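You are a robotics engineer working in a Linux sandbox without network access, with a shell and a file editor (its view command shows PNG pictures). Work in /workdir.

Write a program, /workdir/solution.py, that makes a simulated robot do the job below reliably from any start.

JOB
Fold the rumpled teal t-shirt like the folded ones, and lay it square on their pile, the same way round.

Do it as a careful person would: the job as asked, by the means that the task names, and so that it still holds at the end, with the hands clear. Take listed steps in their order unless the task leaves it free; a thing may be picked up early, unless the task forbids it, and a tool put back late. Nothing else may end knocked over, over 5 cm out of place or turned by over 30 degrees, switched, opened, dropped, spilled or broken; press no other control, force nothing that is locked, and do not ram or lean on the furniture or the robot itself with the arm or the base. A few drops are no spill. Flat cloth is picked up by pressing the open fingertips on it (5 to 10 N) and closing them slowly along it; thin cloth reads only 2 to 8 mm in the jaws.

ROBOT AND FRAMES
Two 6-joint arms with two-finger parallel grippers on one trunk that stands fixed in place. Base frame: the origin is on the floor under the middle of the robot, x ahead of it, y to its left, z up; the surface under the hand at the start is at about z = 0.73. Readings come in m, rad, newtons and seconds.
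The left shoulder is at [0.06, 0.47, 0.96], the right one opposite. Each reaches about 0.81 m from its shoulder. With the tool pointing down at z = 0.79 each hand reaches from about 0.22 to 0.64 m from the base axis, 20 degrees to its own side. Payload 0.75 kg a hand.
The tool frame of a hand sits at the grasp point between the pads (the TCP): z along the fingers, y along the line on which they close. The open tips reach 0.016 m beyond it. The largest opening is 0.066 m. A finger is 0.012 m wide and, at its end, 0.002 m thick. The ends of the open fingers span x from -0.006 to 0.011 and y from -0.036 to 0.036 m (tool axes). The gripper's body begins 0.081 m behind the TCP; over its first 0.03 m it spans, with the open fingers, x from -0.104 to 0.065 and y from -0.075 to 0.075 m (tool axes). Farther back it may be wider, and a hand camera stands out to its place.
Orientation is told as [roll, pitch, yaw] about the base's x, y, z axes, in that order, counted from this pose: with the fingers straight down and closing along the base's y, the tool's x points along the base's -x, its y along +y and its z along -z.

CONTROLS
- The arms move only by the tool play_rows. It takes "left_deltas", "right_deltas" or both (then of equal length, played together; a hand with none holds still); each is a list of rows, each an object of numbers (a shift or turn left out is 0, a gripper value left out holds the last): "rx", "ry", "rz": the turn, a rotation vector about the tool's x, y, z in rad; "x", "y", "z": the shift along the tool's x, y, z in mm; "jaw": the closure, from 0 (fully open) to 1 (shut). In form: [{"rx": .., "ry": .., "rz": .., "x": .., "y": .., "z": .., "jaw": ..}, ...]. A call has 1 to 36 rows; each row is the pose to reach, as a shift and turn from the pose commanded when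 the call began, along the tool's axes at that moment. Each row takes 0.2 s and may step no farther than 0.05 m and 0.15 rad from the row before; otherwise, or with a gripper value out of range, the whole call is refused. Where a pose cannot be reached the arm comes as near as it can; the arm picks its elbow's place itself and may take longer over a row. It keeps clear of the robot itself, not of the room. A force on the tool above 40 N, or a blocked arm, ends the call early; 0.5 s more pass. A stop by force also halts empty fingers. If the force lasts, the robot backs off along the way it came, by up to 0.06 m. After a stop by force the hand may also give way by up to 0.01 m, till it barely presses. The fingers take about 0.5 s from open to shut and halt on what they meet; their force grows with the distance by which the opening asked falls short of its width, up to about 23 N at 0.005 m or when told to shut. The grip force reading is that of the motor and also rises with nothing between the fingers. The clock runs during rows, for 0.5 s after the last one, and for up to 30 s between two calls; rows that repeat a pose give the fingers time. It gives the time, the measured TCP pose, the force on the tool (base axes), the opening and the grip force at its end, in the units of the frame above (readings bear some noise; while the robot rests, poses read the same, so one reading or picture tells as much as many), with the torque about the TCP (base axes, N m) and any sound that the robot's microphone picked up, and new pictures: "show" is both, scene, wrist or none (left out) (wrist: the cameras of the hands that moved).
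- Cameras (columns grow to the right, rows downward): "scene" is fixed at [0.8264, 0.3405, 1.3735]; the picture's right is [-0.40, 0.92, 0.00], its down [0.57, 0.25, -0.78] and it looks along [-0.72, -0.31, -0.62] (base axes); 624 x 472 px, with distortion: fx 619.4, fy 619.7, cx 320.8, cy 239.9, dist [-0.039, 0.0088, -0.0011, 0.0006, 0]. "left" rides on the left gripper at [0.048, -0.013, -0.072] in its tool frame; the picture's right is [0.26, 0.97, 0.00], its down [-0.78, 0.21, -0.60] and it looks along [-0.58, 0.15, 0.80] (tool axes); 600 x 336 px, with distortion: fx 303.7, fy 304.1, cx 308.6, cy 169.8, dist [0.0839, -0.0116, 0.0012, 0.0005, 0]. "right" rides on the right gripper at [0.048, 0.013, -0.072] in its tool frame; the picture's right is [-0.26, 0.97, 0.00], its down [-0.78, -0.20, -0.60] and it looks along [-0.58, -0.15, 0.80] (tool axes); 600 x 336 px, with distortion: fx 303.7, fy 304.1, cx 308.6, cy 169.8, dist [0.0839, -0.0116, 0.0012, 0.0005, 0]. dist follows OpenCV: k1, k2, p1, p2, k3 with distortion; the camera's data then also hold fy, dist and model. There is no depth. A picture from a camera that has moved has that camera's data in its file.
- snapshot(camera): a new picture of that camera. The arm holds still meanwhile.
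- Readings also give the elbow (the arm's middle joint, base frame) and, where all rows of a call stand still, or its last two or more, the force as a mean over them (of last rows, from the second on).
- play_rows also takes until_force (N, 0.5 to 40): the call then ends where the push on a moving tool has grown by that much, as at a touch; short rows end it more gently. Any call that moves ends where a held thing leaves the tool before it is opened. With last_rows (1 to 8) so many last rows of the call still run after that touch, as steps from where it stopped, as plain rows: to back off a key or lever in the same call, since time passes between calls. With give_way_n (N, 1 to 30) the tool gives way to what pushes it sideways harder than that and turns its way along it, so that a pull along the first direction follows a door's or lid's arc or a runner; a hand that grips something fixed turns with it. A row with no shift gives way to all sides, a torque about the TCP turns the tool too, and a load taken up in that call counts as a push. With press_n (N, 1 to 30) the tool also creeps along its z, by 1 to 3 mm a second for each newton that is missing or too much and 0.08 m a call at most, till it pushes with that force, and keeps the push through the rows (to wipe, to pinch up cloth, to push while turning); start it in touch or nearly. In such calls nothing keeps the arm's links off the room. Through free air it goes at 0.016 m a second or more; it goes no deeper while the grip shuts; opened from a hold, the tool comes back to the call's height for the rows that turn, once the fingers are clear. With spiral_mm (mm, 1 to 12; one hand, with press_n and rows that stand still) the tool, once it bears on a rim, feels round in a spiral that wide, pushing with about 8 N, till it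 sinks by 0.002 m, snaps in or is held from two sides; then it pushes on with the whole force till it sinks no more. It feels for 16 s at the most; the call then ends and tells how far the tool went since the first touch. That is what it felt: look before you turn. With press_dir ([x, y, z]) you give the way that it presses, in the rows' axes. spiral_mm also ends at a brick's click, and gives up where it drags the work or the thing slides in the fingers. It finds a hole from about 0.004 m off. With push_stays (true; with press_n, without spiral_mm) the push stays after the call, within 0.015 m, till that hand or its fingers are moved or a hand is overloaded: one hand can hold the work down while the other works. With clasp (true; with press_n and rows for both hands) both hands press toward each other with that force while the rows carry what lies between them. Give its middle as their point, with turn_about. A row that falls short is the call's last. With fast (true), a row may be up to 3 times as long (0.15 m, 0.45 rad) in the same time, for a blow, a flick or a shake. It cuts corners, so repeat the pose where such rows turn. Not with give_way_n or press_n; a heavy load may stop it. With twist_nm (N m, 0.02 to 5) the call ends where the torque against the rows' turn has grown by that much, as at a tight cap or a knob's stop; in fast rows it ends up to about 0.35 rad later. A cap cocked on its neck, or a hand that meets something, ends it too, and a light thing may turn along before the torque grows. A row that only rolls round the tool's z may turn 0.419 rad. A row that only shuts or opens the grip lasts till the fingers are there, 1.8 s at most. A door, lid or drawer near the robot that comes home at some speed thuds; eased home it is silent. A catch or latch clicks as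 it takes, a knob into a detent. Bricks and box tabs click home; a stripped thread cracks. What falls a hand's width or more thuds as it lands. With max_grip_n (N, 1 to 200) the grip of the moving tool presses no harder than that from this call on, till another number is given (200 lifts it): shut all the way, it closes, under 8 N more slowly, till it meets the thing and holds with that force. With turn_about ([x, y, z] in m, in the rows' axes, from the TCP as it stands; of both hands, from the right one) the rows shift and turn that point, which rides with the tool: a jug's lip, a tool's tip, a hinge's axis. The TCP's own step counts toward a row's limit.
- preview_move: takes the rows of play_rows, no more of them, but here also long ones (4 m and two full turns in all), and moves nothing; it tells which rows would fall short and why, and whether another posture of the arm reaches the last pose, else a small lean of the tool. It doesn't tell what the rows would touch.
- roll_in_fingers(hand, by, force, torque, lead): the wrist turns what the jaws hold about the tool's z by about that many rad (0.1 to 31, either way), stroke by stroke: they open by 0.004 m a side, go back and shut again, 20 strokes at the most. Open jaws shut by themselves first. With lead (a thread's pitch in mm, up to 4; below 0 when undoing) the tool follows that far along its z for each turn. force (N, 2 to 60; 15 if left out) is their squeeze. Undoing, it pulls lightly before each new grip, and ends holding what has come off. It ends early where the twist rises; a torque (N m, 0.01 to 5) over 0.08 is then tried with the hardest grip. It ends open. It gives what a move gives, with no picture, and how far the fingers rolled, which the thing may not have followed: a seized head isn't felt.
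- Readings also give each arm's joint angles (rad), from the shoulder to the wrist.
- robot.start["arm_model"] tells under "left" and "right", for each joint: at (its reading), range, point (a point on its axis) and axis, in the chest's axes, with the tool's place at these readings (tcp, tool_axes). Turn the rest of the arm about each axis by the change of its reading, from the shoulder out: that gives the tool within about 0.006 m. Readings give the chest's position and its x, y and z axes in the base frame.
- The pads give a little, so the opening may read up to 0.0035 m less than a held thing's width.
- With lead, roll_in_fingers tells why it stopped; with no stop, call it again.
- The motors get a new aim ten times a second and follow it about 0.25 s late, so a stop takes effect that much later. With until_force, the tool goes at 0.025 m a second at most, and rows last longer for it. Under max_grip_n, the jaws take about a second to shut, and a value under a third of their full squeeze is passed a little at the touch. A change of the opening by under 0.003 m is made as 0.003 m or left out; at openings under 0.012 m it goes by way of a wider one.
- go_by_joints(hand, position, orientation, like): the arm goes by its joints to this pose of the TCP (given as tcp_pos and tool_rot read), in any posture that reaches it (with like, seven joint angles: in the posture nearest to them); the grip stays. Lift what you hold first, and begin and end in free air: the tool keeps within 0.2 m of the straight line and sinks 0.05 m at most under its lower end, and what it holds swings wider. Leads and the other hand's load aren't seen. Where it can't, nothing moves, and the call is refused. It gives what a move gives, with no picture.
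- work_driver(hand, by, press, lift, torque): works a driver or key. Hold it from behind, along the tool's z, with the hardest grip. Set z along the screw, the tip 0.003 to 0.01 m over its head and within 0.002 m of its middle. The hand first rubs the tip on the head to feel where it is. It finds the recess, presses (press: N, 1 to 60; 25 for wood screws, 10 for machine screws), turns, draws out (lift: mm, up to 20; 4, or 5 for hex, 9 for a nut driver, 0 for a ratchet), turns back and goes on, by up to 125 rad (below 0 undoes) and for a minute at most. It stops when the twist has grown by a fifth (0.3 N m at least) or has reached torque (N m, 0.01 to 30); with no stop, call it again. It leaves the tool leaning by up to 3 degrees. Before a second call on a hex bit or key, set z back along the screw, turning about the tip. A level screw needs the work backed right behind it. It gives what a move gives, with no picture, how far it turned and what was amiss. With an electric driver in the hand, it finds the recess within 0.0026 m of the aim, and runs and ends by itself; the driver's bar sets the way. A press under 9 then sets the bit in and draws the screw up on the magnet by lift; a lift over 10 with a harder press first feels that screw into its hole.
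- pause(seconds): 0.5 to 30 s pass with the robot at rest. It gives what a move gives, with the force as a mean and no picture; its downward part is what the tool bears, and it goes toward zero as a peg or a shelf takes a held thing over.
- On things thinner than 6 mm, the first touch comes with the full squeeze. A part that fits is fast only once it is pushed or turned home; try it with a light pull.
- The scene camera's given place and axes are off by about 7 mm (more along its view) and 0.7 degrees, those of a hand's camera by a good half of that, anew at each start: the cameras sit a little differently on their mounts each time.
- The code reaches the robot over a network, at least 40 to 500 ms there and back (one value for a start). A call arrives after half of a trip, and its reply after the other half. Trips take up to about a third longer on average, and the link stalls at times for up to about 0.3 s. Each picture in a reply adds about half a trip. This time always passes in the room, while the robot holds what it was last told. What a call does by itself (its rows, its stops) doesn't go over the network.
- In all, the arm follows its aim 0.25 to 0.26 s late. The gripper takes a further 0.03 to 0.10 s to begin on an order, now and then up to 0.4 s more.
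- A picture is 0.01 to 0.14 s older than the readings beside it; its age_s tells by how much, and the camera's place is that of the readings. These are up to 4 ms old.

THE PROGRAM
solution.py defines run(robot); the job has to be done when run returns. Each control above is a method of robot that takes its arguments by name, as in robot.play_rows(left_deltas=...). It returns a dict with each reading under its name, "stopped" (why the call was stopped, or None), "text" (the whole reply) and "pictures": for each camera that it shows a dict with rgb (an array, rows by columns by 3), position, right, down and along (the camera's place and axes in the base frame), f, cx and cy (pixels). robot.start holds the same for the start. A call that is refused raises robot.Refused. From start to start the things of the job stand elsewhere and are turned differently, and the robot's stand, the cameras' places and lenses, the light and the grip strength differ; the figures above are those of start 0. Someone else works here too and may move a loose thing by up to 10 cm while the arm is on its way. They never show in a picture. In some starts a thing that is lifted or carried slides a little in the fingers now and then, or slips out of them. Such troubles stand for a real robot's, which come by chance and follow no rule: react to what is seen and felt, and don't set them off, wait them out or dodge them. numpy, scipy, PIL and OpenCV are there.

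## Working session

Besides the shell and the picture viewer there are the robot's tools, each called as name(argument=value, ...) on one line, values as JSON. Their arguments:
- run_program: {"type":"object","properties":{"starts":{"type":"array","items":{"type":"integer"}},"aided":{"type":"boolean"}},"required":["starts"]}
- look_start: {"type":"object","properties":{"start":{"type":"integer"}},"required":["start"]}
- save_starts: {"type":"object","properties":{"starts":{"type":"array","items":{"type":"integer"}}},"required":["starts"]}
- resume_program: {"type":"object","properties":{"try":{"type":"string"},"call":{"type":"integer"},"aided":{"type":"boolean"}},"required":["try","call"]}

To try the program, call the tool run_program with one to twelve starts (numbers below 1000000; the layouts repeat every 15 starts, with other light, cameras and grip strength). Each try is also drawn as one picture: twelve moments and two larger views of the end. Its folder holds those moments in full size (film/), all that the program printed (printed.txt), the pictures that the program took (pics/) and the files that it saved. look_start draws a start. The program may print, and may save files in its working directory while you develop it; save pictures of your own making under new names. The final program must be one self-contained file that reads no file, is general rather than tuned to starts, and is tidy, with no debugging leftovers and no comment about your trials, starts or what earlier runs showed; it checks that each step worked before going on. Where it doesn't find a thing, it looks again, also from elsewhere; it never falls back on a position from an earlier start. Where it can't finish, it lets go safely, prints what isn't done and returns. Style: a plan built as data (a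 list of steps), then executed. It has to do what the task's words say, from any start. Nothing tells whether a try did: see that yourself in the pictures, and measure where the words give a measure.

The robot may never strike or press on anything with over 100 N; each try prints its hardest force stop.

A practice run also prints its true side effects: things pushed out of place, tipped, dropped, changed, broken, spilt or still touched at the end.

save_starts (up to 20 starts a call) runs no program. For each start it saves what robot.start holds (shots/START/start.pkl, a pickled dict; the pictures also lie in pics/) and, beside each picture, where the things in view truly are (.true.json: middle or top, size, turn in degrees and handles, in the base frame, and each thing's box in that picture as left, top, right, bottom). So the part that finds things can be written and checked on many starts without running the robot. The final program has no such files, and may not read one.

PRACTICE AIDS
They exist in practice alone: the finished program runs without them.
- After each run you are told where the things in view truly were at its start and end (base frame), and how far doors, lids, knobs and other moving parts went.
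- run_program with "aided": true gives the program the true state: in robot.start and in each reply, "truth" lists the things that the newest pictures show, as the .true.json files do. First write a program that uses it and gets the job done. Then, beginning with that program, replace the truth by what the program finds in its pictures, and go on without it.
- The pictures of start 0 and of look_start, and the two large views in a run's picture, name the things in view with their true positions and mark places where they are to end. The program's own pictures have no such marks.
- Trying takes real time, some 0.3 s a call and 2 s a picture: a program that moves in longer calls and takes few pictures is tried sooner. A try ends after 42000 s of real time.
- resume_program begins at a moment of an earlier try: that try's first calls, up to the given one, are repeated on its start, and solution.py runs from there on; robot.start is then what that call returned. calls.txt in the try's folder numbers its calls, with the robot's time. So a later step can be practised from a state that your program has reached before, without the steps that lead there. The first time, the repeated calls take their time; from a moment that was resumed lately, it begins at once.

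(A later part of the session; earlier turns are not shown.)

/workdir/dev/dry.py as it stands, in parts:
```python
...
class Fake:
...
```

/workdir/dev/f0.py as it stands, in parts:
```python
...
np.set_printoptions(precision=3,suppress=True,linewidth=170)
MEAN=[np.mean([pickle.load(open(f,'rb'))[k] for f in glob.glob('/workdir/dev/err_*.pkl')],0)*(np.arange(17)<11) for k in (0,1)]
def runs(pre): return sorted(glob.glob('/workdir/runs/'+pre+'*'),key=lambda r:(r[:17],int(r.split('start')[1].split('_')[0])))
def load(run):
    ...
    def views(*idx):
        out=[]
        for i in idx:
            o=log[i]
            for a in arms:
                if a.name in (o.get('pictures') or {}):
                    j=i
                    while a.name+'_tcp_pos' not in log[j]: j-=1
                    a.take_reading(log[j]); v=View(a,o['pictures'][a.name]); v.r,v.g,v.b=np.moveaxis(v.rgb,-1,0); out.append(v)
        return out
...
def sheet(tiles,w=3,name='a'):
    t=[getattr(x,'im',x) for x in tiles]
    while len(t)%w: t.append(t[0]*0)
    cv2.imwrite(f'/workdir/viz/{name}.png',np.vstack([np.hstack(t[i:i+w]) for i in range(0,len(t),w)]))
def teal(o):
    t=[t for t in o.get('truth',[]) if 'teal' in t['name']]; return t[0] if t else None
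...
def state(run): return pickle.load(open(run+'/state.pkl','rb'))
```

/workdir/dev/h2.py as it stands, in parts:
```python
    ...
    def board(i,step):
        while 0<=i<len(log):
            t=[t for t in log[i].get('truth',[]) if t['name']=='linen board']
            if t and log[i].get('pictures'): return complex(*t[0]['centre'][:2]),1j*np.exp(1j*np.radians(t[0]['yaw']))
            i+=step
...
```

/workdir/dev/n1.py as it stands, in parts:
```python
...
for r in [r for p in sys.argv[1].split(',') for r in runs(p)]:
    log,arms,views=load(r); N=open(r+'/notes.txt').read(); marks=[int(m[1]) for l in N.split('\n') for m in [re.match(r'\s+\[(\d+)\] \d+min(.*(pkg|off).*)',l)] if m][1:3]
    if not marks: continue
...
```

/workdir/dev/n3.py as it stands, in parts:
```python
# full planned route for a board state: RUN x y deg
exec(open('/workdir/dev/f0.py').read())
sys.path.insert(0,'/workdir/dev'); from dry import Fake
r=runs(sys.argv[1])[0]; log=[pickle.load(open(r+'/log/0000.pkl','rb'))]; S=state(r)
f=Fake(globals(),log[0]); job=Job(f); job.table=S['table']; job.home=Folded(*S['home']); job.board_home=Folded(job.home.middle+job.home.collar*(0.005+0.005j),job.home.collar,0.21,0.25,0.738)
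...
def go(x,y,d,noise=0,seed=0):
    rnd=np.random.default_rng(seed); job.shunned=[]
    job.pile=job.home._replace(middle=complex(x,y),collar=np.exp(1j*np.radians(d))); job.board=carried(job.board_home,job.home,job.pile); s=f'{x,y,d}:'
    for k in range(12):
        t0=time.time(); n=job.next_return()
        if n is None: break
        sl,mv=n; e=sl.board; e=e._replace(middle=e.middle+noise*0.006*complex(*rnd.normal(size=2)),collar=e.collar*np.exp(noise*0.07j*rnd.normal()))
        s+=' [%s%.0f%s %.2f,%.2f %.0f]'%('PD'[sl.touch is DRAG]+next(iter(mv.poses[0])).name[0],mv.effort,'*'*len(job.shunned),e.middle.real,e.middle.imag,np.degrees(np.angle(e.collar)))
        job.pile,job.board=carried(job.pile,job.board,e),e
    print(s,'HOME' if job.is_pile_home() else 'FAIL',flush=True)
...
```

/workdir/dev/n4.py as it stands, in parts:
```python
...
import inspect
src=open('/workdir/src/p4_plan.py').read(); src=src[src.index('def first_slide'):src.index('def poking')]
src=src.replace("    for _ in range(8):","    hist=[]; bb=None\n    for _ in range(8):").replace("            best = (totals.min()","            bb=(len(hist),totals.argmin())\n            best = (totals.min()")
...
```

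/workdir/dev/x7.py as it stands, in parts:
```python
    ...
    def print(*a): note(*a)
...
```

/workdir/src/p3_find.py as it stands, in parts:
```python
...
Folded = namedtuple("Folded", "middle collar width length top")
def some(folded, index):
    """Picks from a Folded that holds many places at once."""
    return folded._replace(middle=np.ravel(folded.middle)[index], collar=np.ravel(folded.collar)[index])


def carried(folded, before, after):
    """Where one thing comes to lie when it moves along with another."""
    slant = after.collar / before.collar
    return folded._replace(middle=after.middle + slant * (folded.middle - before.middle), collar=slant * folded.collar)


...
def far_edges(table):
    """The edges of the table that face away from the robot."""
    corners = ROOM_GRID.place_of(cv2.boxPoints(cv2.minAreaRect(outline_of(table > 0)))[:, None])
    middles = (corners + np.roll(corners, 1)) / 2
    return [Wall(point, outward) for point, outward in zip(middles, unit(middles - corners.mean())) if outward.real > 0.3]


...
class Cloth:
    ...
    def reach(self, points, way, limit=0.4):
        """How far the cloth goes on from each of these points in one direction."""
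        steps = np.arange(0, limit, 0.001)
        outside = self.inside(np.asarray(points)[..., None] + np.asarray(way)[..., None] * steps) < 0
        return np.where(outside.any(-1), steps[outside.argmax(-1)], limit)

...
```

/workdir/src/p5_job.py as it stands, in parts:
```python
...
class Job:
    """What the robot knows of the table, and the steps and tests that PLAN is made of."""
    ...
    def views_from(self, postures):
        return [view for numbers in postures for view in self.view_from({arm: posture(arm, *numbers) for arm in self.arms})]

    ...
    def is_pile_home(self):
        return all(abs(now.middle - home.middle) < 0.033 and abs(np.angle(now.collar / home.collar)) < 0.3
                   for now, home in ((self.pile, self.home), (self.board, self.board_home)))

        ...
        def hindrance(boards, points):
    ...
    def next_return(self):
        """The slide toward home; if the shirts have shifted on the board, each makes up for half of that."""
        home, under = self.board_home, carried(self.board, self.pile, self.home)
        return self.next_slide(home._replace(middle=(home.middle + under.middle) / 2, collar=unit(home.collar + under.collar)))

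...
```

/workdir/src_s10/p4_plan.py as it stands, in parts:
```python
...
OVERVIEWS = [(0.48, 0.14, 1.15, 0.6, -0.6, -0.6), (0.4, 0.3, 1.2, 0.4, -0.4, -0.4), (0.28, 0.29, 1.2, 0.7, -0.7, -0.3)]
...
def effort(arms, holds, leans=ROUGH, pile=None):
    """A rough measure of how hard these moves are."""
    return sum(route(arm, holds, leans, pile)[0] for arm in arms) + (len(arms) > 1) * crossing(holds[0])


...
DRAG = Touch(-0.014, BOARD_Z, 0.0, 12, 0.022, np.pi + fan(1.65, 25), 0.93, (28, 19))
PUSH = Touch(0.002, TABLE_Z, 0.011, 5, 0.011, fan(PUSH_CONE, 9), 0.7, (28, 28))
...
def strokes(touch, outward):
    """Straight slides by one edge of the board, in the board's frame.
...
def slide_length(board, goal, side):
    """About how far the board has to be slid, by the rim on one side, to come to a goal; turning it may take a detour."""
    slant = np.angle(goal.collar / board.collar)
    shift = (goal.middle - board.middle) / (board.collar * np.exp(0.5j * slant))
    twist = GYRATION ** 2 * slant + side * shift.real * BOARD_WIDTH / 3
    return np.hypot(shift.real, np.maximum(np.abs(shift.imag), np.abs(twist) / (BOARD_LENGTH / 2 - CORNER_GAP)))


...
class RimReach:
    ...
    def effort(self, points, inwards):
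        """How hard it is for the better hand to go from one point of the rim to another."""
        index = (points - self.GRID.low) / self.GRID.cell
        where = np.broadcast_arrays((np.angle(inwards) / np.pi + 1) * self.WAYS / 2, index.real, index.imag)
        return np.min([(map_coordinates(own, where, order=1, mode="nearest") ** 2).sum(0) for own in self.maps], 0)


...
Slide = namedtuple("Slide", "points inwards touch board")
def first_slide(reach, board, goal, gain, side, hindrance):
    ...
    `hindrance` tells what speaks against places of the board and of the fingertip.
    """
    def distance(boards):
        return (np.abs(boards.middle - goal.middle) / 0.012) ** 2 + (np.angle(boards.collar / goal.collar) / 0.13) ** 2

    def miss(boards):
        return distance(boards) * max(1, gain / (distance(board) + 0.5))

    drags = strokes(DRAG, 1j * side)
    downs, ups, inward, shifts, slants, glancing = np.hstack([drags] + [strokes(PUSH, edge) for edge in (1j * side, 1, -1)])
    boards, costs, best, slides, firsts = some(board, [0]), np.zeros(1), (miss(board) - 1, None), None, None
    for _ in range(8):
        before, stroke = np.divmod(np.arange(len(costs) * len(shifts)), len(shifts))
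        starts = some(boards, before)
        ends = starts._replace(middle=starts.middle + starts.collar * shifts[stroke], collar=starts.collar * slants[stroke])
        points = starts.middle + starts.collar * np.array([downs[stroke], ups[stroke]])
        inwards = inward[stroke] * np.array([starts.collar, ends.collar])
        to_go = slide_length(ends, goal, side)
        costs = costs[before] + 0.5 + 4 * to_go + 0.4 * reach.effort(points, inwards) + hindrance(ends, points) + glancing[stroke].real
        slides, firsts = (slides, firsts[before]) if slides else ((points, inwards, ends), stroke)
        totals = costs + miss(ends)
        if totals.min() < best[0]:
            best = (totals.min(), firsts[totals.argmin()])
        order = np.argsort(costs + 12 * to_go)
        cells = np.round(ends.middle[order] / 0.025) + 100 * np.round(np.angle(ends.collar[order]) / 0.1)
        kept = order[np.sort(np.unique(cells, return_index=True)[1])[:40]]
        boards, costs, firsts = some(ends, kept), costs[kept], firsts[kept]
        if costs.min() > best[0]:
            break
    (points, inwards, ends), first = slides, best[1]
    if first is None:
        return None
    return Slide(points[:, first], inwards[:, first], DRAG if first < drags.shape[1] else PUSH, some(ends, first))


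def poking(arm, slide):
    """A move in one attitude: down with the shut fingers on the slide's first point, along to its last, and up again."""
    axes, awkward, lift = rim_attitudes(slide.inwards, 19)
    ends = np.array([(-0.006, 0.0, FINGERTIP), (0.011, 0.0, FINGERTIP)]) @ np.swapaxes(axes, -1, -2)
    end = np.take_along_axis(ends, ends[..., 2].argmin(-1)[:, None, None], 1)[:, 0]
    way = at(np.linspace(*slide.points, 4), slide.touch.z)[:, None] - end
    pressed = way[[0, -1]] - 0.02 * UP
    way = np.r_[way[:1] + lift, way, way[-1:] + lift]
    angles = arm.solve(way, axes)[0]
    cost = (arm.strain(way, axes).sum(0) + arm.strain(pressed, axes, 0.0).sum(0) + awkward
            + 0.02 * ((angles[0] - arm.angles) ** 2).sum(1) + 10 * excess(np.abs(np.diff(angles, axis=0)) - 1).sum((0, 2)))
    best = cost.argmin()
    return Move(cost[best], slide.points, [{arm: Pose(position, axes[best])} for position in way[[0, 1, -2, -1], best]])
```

View /workdir/viz/a.png

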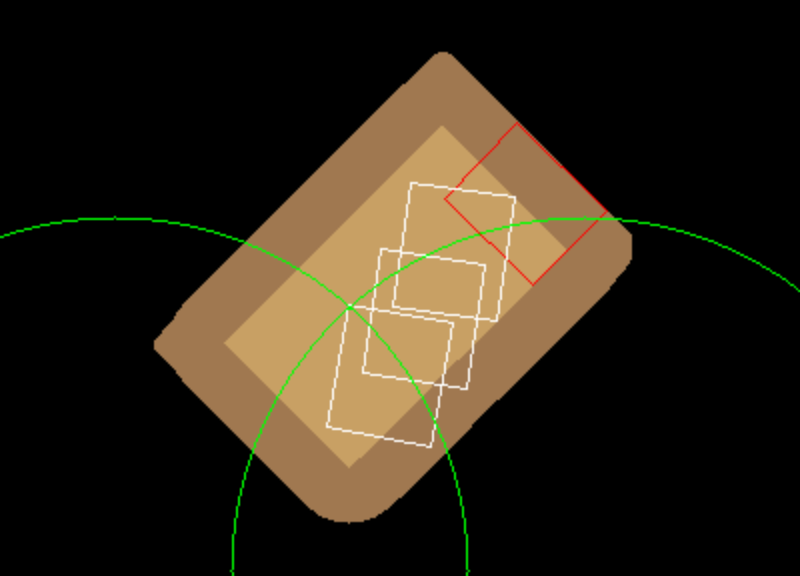

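```bash
cd /workdir; python - <<'E'
s=open('/workdir/src/p4_plan.py').read()
a=s.index("    drags = strokes(DRAG, 1j * side)"); b=s.index("def poking")
s=s[:a]+'''    drags = strokes(DRAG, 1j * side)
    downs, ups, inward, shifts, slants, glancing = np.hstack([drags] + [strokes(PUSH, edge) for edge in (1j * side, 1, -1)])
    # For each place that is reached: the board's middle and collar, the first stroke, the cost so far and that expected in all.
    waiting, visited = np.array([[board.middle, board.collar, -1, 0, 0]]), []
    best, slides = (miss(board) - 1, None), None
    for _ in range(40):
        cells = np.round(waiting[:, 0] / 0.025) + 100 * np.round(np.angle(waiting[:, 1]) / 0.1)
        fresh = np.setdiff1d(np.unique(cells, return_index=True)[1], np.flatnonzero(np.isin(cells, visited)))
        if not len(fresh):
            break
        visited.extend(cells[fresh[:30]])
        before, stroke = (part.ravel() for part in np.meshgrid(fresh[:30], np.arange(len(shifts))))
        middles, collars, firsts, costs, _ = waiting[before].T
        ends = board._replace(middle=middles + collars * shifts[stroke], collar=collars * slants[stroke])
        points = middles + collars * np.array([downs[stroke], ups[stroke]])
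        inwards = inward[stroke] * np.array([collars, ends.collar])
        to_go = slide_length(ends, goal, side)
        costs = (costs + glancing[stroke]).real + 0.5 + 4 * to_go + 0.4 * reach.effort(points, inwards) + hindrance(ends, points)
        slides, firsts = (slides, firsts.real.astype(int)) if slides else ((points, inwards, ends), stroke)
        totals = costs + miss(ends)
        if totals.min() < best[0]:
            best = (totals.min(), firsts[totals.argmin()])
        waiting = np.r_[waiting[fresh[30:]], np.c_[ends.middle, ends.collar, firsts, costs, costs + 12 * to_go][costs < 40]]
        waiting = waiting[np.argsort(waiting[:, 4].real)][:np.sum(waiting[:, 4].real < best[0])]
    (points, inwards, ends), first = slides, best[1]
    if first is None:
        return None
    return Slide(points[:, first], inwards[:, first], DRAG if first < drags.shape[1] else PUSH, some(ends, first))


'''+s[b:]
open('/workdir/src/p4_plan.py','w').write(s)
E
sed -i "s/s+=' \[%s%.0f%s %.2f,%.2f %.0f\]'%(/s+=' %.0fs'%(time.time()-t0)+' [%s%.0f%s %.2f,%.2f %.0f]'%(/" dev/n3.py
python dev/n3.py 040_start169 0.397,-0.114,-12 0.451,-0.081,-10 0.564,-0.147,-8 0.698,-0.208,-8 0.826,-0.256,-21
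```

```text
Folded(middle=np.complex128(0.7931369665552346-0.35116444564574256j), collar=np.complex128(0.7009092642998509+0.7132504491541816j), width=0.21, length=0.25, top=0.738) 1.0
(0.397, -0.114, -12): 5s [Dl2 0.48,-0.04 -8] 0s [Pl4 0.54,-0.15 13] 0s [Pr1 0.64,-0.24 29] 0s [Pr1 0.73,-0.33 44] 0s [Pr1 0.79,-0.35 47] HOME
(0.451, -0.081, -10): 0s [Pl3 0.49,-0.19 17] 0s [Pr1 0.60,-0.26 34] 0s [Pr1 0.73,-0.34 41] 0s [Pr1 0.79,-0.35 47] HOME
(0.564, -0.147, -8): 1s [Pl4 0.57,-0.19 6] 0s [Pr2 0.66,-0.28 27] 0s [Pr1 0.78,-0.35 43] HOME
(0.698, -0.208, -8): 1s [Pr1 0.78,-0.21 24] 0s [Dr3 0.69,-0.24 36] 0s [Pr2 0.79,-0.36 46] HOME
(0.826, -0.256, -21): 0s [Pr3 0.86,-0.26 -11] FAIL
```

```bash
cd /workdir; cat > dev/n5.py <<'E'
# Monte Carlo of the return from the station that each run used
exec(open('/workdir/dev/f0.py').read())
sys.path.insert(0,'/workdir/dev'); from dry import Fake
import re
for r in [r for p in sys.argv[1].split(',') for r in runs(p)]:
    log=[pickle.load(open(r+'/log/0000.pkl','rb'))]; S=state(r)
    f=Fake(globals(),log[0]); job=Job(f); job.table=S['table']; job.home=Folded(*S['home']); job.board_home=Folded(job.home.middle+job.home.collar*(0.005+0.005j),job.home.collar,0.21,0.25,0.738)
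    for a,e in zip(job.arms,S['errors']): a.walls=far_edges(job.table); a.errors=e
    job.views_from(OVERVIEWS[-1:]); N=open(r+'/notes.txt').read(); m=re.findall(r'pile (\(.*?j\)) (-?\d+)',N[:N.index('\nstack')])[-1]; out=[]
    for seed in range(int(sys.argv[2])):
        rnd=np.random.default_rng(seed); job.shunned=[]; n2=lambda: complex(*rnd.normal(size=2))
        job.pile=job.home._replace(middle=complex(m[0])+0.015*n2(),collar=np.exp(1j*np.radians(int(m[1])+5*rnd.normal()))); job.board=carried(job.board_home,job.home,job.pile); s=''; worst=0
        for k in range(14):
            n=job.next_return()
            if n is None: break
            sl,mv=n; e=sl.board; size=0.4+abs(sl.points[1]-sl.points[0])/0.15; e=e._replace(middle=e.middle+size*0.006*n2(),collar=e.collar*np.exp(size*0.08j*rnd.normal())); worst=max(worst,mv.effort)
            s+=' [%s%.0f%s %.2f,%.2f %.0f]'%('PD'[sl.touch is DRAG]+next(iter(mv.poses[0])).name[0],mv.effort,'*'*len(job.shunned),e.middle.real,e.middle.imag,np.degrees(np.angle(e.collar)))
            job.pile,job.board=carried(job.pile,job.board,e),e
        out.append(f'{k}/{abs(job.board.middle-job.board_home.middle)*1000:.0f}')
        if not job.is_pile_home() or worst>12: print('   ',s,job.is_pile_home())
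    print(r[-3:],m,*out,flush=True)
E
time (python dev/n5.py 040_start169,040_start165,040_start166,040_start178,040_start168,040_start170 14 > /tmp/a.txt & python dev/n5.py 040_start184,040_start172,040_start167,040_start171,040_start174,040_start179 14 > /tmp/b.txt; wait); cat /tmp/a.txt /tmp/b.txt
```

```text
169 ('(0.388-0.138j)', '-12') 6/4 5/6 5/9 6/4 6/12 5/13 7/12 8/5 5/7 5/4 5/9 5/5 6/8 7/7
165 ('(0.552-0.157j)', '110') 5/12 5/7 4/6 3/11 4/10 4/17 4/5 3/9 4/18 3/11 4/3 4/8 5/8 4/5
166 ('(0.448-0.213j)', '-28') 3/5 2/8 2/11 4/3 2/4 2/11 2/10 2/8 3/13 2/5 2/12 2/5 3/14 3/2
178 ('(0.451-0.196j)', '-32') 3/5 3/4 3/15 4/12 3/4 3/15 3/6 3/3 3/14 3/9 3/7 3/15 3/6 3/9
168 ('(0.387-0.207j)', '-60') 6/6 4/9 4/14 7/9 4/1 5/8 5/10 4/7 3/13 5/1 3/6 4/10 5/18 4/7
170 ('(0.361-0.202j)', '-59') 4/10 4/7 3/14 4/4 4/9 5/9 5/14 4/3 4/8 5/1 6/7 4/8 6/5 4/8
184 ('(0.387-0.139j)', '-11') 6/11 5/8 5/6 7/9 6/7 8/5 5/11 5/15 5/5 5/3 8/12 5/4 5/11 7/9
172 ('(0.492-0.162j)', '114') 4/13 5/9 5/3 4/4 6/5 5/13 4/8 4/4 4/19 4/17 3/6 5/5 4/16 4/5
167 ('(0.387-0.208j)', '-57') 6/10 4/11 4/2 4/8 4/6 4/16 6/9 4/7 3/7 5/5 4/9 5/7 4/19 4/10
171 ('(0.423-0.209j)', '-47') 3/9 3/8 3/7 4/7 3/4 5/11 5/8 3/14 5/9 5/2 4/6 4/2 3/13 4/14
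174 ('(0.414-0.215j)', '-53') 6/2 4/5 3/8 6/4 3/1 5/7 7/2 5/9 5/6 5/3 3/10 3/18 3/14 4/12
179 ('(0.409-0.241j)', '-50') 3/7 3/5 3/10 4/9 3/5 3/6 5/5 4/14 3/10 5/9 3/10 4/9 6/2 4/9
real	2m35.182s
user	4m46.508s
sys	0m3.877s
```

```bash
cd /workdir; ls runs/040_start168/film | head -20; python - <<'E'
import cv2,numpy as np,glob
T=[]
for s in (166,167,168,170,171,174,178,179):
    im=cv2.imread(f'/workdir/runs/040_start{s}/film.png'); T.append(im[600:1000,0:640])
cv2.imwrite('/workdir/viz/a.png',np.vstack([np.hstack(T[i:i+2]) for i in range(0,8,2)]))
E
```

```text
00_0s.png
01_22s.png
02_78s.png
03_106s.png
04_134s.png
05_186s.png
06_236s.png
07_283s.png
08_335s.png
09_399s.png
10_501s.png
11_571s.png
```

View /workdir/viz/a.png

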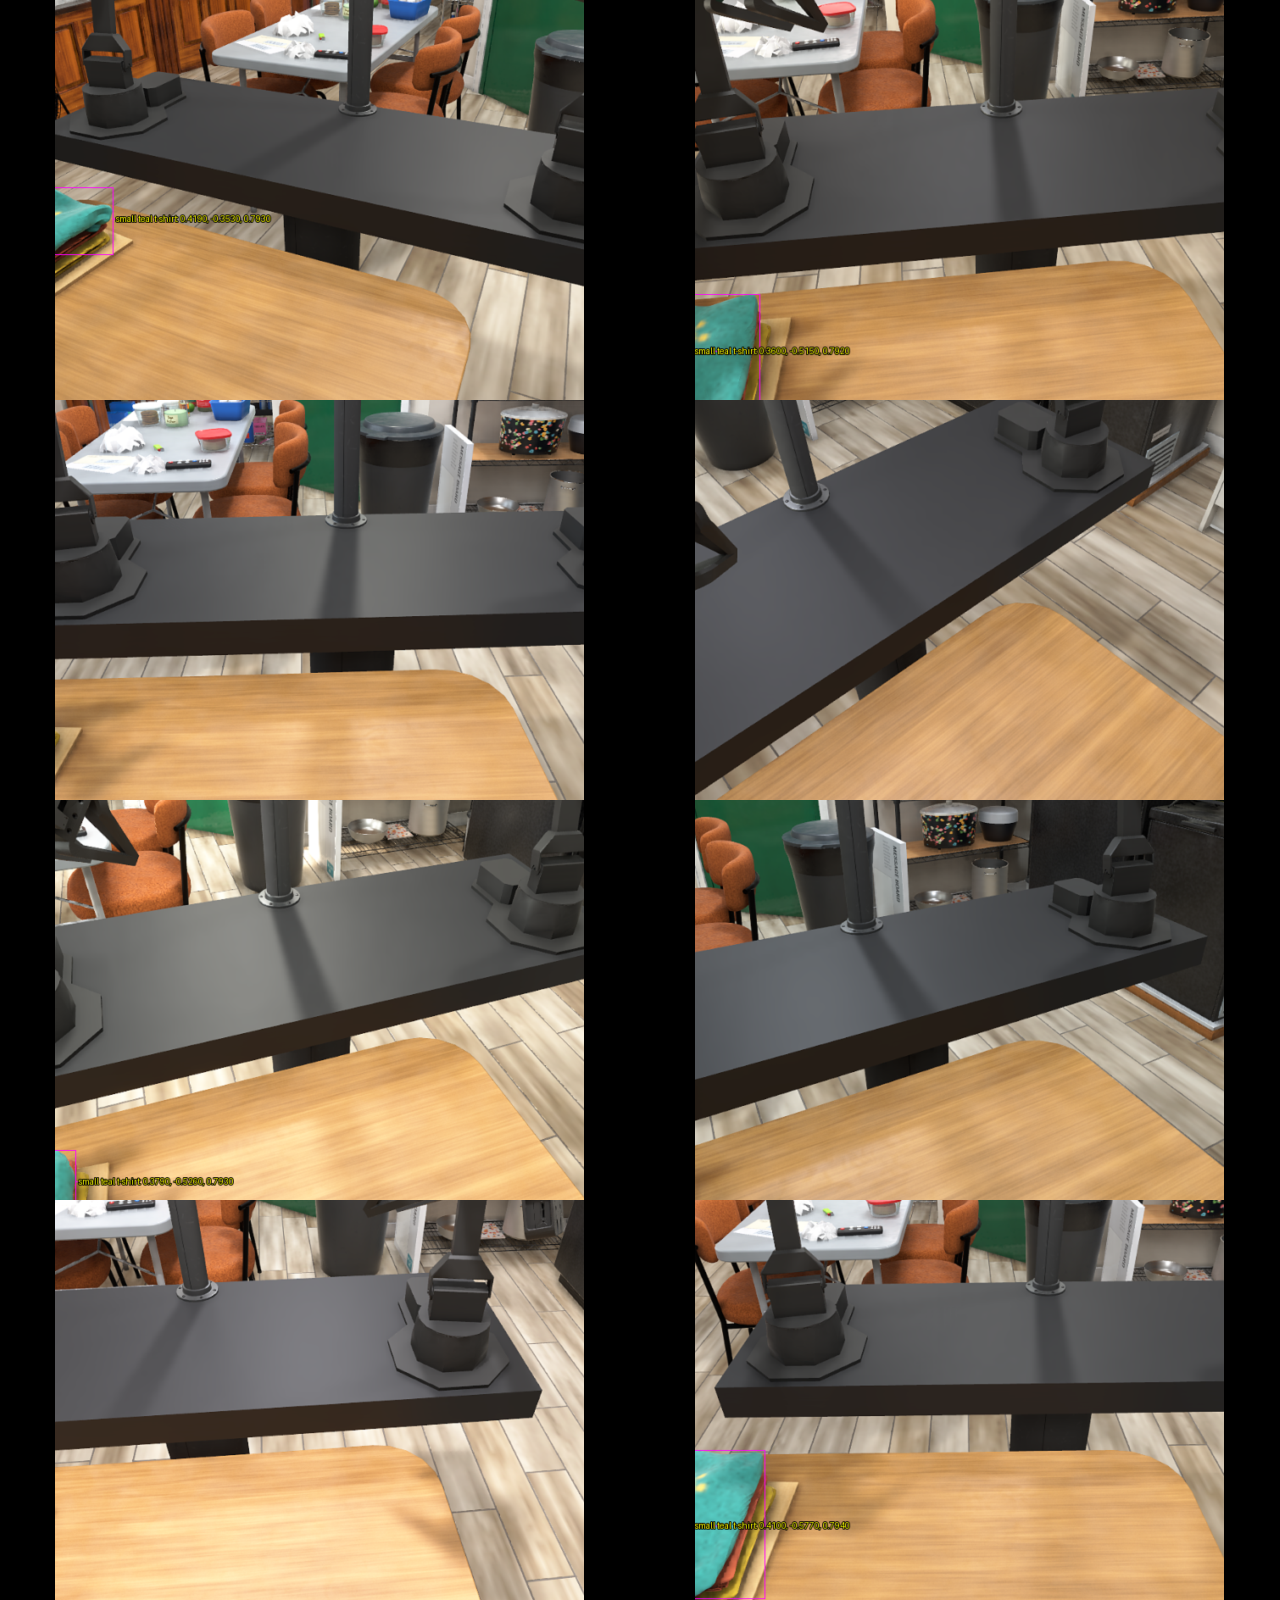

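```bash
cd /workdir; cat > dev/n6.py <<'E'
# raw wrist pictures of the look after the tuck (K=1) or the last (K=-1)
exec(open('/workdir/dev/f0.py').read())
import re
T=[]
for r in [r for p in sys.argv[1].split(',') for r in runs(p)]:
    marks=[int(m[1]) for l in open(r+'/notes.txt') for m in [re.match(r'\s+\[(\d+)\] \d+min(.*(pkg|off).*)',l)] if m]; i=marks[int(os.environ.get('K',-1))]
    for j in range(i-2,i+1):
        o=pickle.load(open(r+f'/log/{j:04d}.pkl','rb'))
        for p in list((o.get('pictures') or {}).values())[-1:]:
            im=np.ascontiguousarray(p['rgb'][:,50:550,::-1]); cv2.putText(im,f"{r[-3:]} {teal(o) and teal(o)['top_z']}",(5,18),0,0.6,(255,255,255),2); T.append(im)
sheet(T,3)
E
K=1 python dev/n6.py 040_start168,040_start170,040_start178,040_start174
```

```text
(no output)
```

View /workdir/viz/a.png

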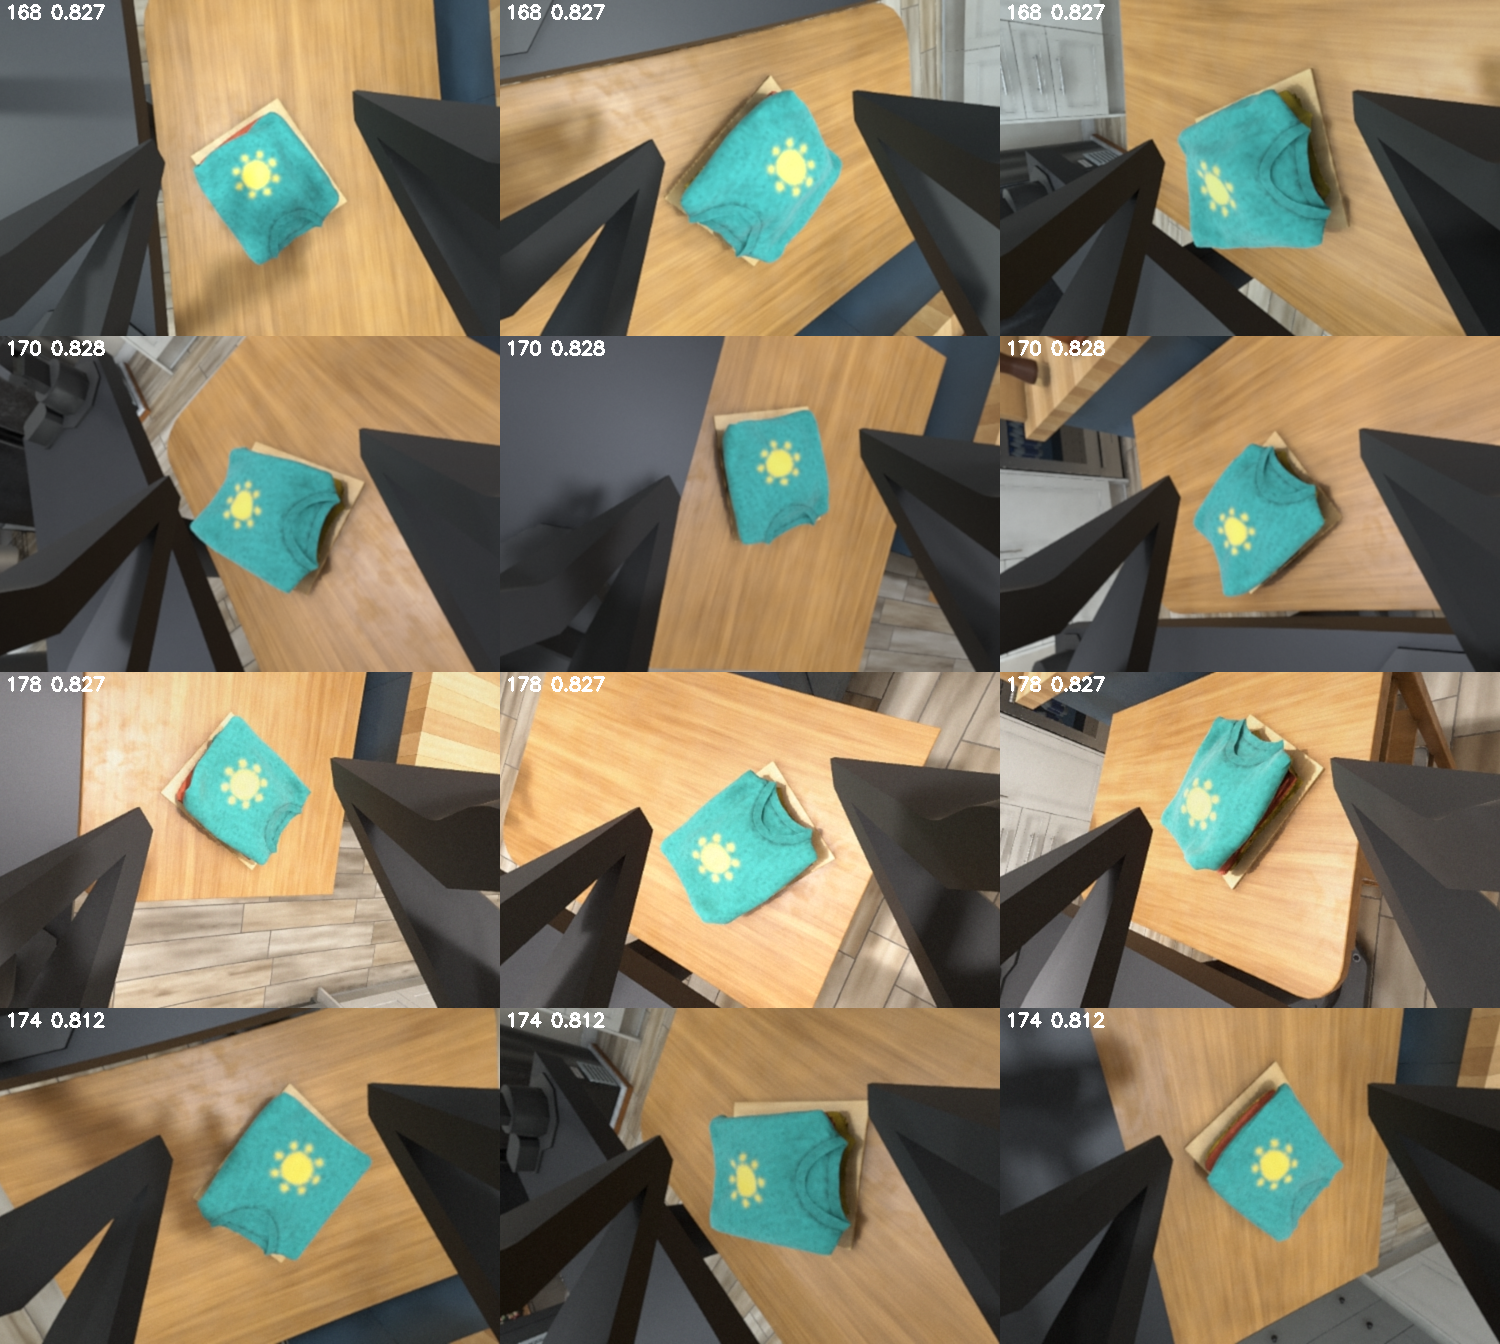

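```bash
cd /workdir; sed -n 1,218p src/p4_plan.py
```

```text
# ---------------------------------------------------------------- choosing poses

# Postures for looking, the same for both hands but mirrored: x, y, z, yaw, pitch, roll.
OVERVIEWS = [(0.48, 0.14, 1.15, 0.6, -0.6, -0.6), (0.4, 0.3, 1.2, 0.4, -0.4, -0.4), (0.28, 0.29, 1.2, 0.7, -0.7, -0.3)]
SURVEY = [(0.3, 0.27, 1.15, 1.8, -0.8, -0.5), (0.53, 0.24, 1.05, 1.8, -0.8, 0.5), (0.38, 0.15, 1.25, 0.8, -0.5, -0.6),
          *OVERVIEWS, (0.41, 0.13, 0.98, -0.5, -0.4, -0.6), (0.5, 0.2, 0.98, -1.0, -0.3, 0.5),
          (0.57, 0.25, 0.98, -2.3, -0.1, 0.4), (0.54, 0.13, 0.98, -2.7, -0.2, 0.3), (0.54, 0.29, 0.98, -2.6, 0.1, 0.0),
          (0.37, 0.13, 1.25, -2.7, -0.9, 0.5), (0.29, 0.22, 1.15, 2.4, -0.8, -0.6)]


def posture(arm, x, y, z, yaw, pitch, roll):
    return Pose(np.array([x, y * arm.side, z]), tool_axes(yaw * arm.side, pitch, roll * arm.side))


def vantage(sample, points, z, earlier):
    """A pose from which the camera of a sample view sees these points whole, sharply and from a new side."""
    arm, random = sample.arm, np.random.default_rng(len(earlier))
    yaw, pitch, roll, distance, across, down = random.uniform(
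        (-np.pi, -1.0, -0.7, 0.25, -0.25, -0.25), (np.pi, 0.6, 0.7, 0.6, 0.25, 0.05), (30000, 6)).T
    axes = tool_axes(yaw, pitch, roll)
    camera = axes @ sample.mount.axes
    sight = np.einsum("nij,nj->ni", camera, at(across + 1j * down, 1.0))
    origin = at(points.mean(), z) - distance[:, None] * sight
    position = origin - axes @ sample.mount.position
    free = np.pad(~arm.fingers[1:-1, 1:-1], 1).astype(np.uint8)
    margin = cv2.remap(cv2.distanceTransform(free, cv2.DIST_L2, 3),
                       sample.pixels_of((at(points, z) - origin[:, None]) @ camera), None, cv2.INTER_NEAREST)
    slant = flat(sight) / -sight[:, 2]
    cost = (arm.strain(position, axes, 0.88) + excess((0.97 - position[:, 2]) / 0.02) + excess((position[:, 0] - 0.72) / 0.03)
            + excess(-position[:, 1] * arm.side / 0.03) + excess((18 - margin) / 6).sum(1)
            + 5 * distance + np.abs(slant) ** 2 + 0.03 * ((arm.solve(position, axes)[0] - arm.angles) ** 2).sum(1))
    for view in earlier:
        ray = at(points.mean(), z) - view.camera().position
        cost += 4 * np.exp(-np.abs(slant - flat(ray) / -ray[2]) ** 2 / 0.4 ** 2)
    return Pose(position[cost.argmin()], axes[cost.argmin()])


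# Fingertips with cloth between them: their middle and height, the line from the right hand to the left,
# how far apart they are, and how far the fingers had best lean ahead, square to that line.
Hold = namedtuple("Hold", "middle z line span lean", defaults=(0.0, 0.0))


def tip_of(arm, hold):
    return at(hold.middle + arm.side * hold.line * hold.span / 2, hold.z)


def pinches(first, second, z=TABLE_Z):
    """The two ways of taking a pair of points, one with each hand."""
    return [Hold((first + second) / 2, z, sign * unit(first - second), np.abs(first - second)) for sign in (1, -1)]


class Leans:
    """Attitudes that a hand may take on a line of cloth, and how awkward it is to pinch in each.

    The fingers close across the line, and in the pinch their tips are level. `care` tells how much twisting
    the cloth matters, `stride` how far a joint may turn from one hold to the next.
    """

    def __init__(self, yaws, pitches, rolls, care, stride):
        self.care, self.stride = care, stride
        yaw, pitch, roll = (part.ravel() for part in np.meshgrid(yaws, pitches, rolls))
        self.axes = tool_axes(yaw, pitch, roll)
        self.ahead = np.arctan2(-self.axes[:, 1, 2], -self.axes[:, 2, 2])
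        self.awkward = care * yaw ** 2 + pitch ** 2 + excess((np.abs(pitch) - 0.6) / 0.1)
        self.pinching = np.flatnonzero(np.isclose(roll, 0) & (np.abs(pitch) < 0.8) & (care * yaw ** 2 < 2.5))


def fan(most, count):
    return np.linspace(-most, most, count)


ROUGH = Leans([0.0], fan(0.9, 13), fan(1.4, 9), 6, 3.0)
WRY = Leans(fan(0.6, 5), fan(0.75, 11), [0.0], 6, 3.0)
FINE = Leans(fan(0.9, 13), fan(0.9, 13), fan(1.5, 21), 6, 1.2)
LOOSE = Leans(fan(1.5, 13), fan(0.9, 13), fan(1.5, 11), 0.4, 1.5)
ALOFT = Leans(fan(0.3, 3), fan(0.75, 7), fan(1.2, 9), 6, 3.0)


def crowding(arm, hold, axes):
    """Grows from 0 as the gripper's body nears the plane halfway to the other hand."""
    span = np.asarray(hold.span)[..., None]
    inward = -arm.side * flat(gripper_body(-FINGERTIP * axes[..., 2], axes)) / np.asarray(hold.line)[..., None, None]
    return (span > 0) * excess((inward.real.max(-1) + 0.014 - span / 2) / 0.005)


def route(arm, holds, leans, pile):
    """How hard it is to pinch at the first hold and go through the others, and the hand's axes at each.

    The fields of the holds may be arrays, to weigh many moves at once.
    """
    totals, attitudes, pinching = [], [], leans.pinching
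    twist = leans.care * (1 - leans.axes[pinching, 0] @ leans.axes[:, 0].T)
    for facing in (1, -1):
        total, chosen, angles = 0, [], []
        for hold in holds:
            axes = ((tool_axes(np.angle(facing * hold.line)) @ FINGERS_DOWN)[..., None, :, :]
                    @ (leans.axes if chosen else leans.axes[pinching]))
            tip = tip_of(arm, hold)[..., None, :]
            cost = 3 * arm.strain(tip - FINGERTIP * axes[..., 2], axes, pile=pile) + 3 * crowding(arm, hold, axes)
            if chosen:
                cost = (cost + 0.25 * (facing * leans.ahead - np.asarray(hold.lean)[..., None]) ** 2)[..., None, :] + twist
                axes = np.take_along_axis(axes, cost.argmin(-1)[..., None, None], -3)
                total = total + cost.min(-1)
            else:
                total = cost + leans.awkward[pinching]
            chosen.append(axes)
            angles.append(arm.solve(tip - FINGERTIP * axes[..., 2], axes)[0])
        totals.append(total + 10 * excess(np.abs(np.diff(angles, axis=0)) - leans.stride).sum((0, -1)))
        attitudes.append(np.stack(chosen, -3))
    totals, attitudes = np.concatenate(totals, -1), np.concatenate(attitudes, -4)
    return totals.min(-1), np.take_along_axis(attitudes, totals.argmin(-1)[..., None, None, None, None], -4)[..., 0, :, :, :]


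def crossing(hold):
    """Grows from 0 as the hands cross over."""
    return excess((-hold.line.imag - 0.2) / 0.15)


def effort(arms, holds, leans=ROUGH, pile=None):
    """A rough measure of how hard these moves are."""
    return sum(route(arm, holds, leans, pile)[0] for arm in arms) + (len(arms) > 1) * crossing(holds[0])


def stretch(arms, holds):
    """A still rougher measure: it grows from 0 as the holds get too far from the shoulders."""
    return sum(excess((np.linalg.norm(tip_of(arm, hold) - arm.shoulder, axis=-1) - 0.72) / 0.03) for hold in holds for arm in arms)


def gap(poses):
    """The least distance between the middle lines of the two arms."""
    lines = []
    for arm, pose in poses.items():
        joints = arm.links(arm.solve(*pose)[0])[0]
        lines.append(np.r_[np.linspace(joints[2], joints[4], 7), np.linspace(joints[4], pose.position, 5)])
    return np.linalg.norm(lines[0][:, None] - lines[1], axis=-1).min() if len(lines) > 1 else np.inf


# How hard a move is, the poses of the hands at each hold, the number of the hold at which the cloth hangs before
# it is laid down, and what else speaks against the move.
Move = namedtuple("Move", "effort holds poses hang drawback", defaults=(0, 0.0))


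def cheapest(moves):
    return min(moves, key=lambda move: move.effort + move.drawback)


def plan_move(arms, lift, lay, leans=FINE, pile=None):
    holds = lift + lay
    cost, poses = 0, [{} for _ in holds]
    for arm in arms:
        own, attitudes = route(arm, holds, leans, pile)
        for hold, axes, stop in zip(holds, attitudes, poses):
            stop[arm] = Pose(tip_of(arm, hold) - FINGERTIP * axes[:, 2], axes)
        cost += own
    return Move(cost + sum(excess((0.135 - gap(stop)) / 0.01) for stop in poses), holds, poses, len(lift))


def swing_between(first, last):
    """The angle from one line of the hands to another, the way round that does not cross the arms."""
    return np.angle(last / 1j) - np.angle(first / 1j)


def lifting(pinch, hang, clear):
    """Holds that take the cloth from the pinch straight up by `clear` and then round to where it hangs."""
    swing = swing_between(pinch.line, hang.line)
    count = max(3, int(np.ceil(abs(swing) / 0.45)))
    return [pinch] + [Hold(pinch.middle + share * (hang.middle - pinch.middle),
                           pinch.z + max(np.sqrt(share) * (hang.z - pinch.z), clear), pinch.line * np.exp(1j * share * swing),
                           pinch.span + share * (hang.span - pinch.span), share * hang.lean)
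                      for share in np.arange(count) / count]


# How cloth is laid down by dragging it: the span of the hands; their way, as distance still to go and
# height; the outline that the cloth will have, as distance behind the hands + i * place along their line;
# and how far it is first lifted straight up.
Drape = namedtuple("Drape", "span way outline clear", defaults=(0.06,))


def drape_holds(drape, middle, line, trail, floor=TABLE_Z):
    return [Hold(middle - 1j * line * trail * behind, floor + height, line, drape.span, 0.5 * trail)
            for behind, height in drape.way]


def cramp(room, points):
    """Grows from 0 as cloth at these points nears the bounds of the room."""
    margin = ROOM_GRID.sample(room, points)
    return (excess((0.015 - margin) / 0.012) + 0.15 * excess(1 - margin / 0.06)).sum(0)


def plan_drape(arms, room, pinch, drape, trail, afterwards, leans=FINE):
    """The best move that takes the cloth at the pinch and lays it down again within the room.

    The cloth comes to lie ahead of the hands' line if `trail` is 1 and behind it if -1. `afterwards` tells how
    hard the next step would be, given a function that places points of the drape's outline on the table.
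    """
    middles = ROOM_GRID.points[::5, ::5][room[::5, ::5] > 0]
    middles, lines = (part.ravel() for part in np.meshgrid(middles, 1j * np.exp(1j * np.radians(np.arange(-96, 97, 8)))))

    def place(local, part=slice(None)):
        return middles[part] + lines[part] * (local.imag - 1j * trail * local.real)

    cost = cramp(room, place(drape.outline[:, None])) + 0.3 * swing_between(pinch.line, lines) ** 2
    far = stretch(arms, drape_holds(drape, middles, lines, trail))
    best = np.argsort(cost + far)[:4000]
    middles, lines, cost, far = middles[best], lines[best], cost[best], far[best]
    cost = cost + np.concatenate([afterwards(partial(place, part=slice(k, k + 500))) for k in range(0, len(cost), 500)])
    best = np.argsort(cost + far)[:500]
    middles, lines, cost = middles[best], lines[best], cost[best]
    holds = drape_holds(drape, middles, lines, trail)
    rough = cost + effort(arms, [holds[-1] if leans is LOOSE else pinch._replace(line=pinch.line + 0 * lines)] + holds,
                          ROUGH)
    moves = []
    for k in np.argsort(rough)[:8]:
        holds = drape_holds(drape, middles[k], lines[k], trail)
        moves.append(plan_move(arms, lifting(pinch, holds[0], drape.clear), holds, leans)._replace(drawback=cost[k]))
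    return cheapest(moves)
```

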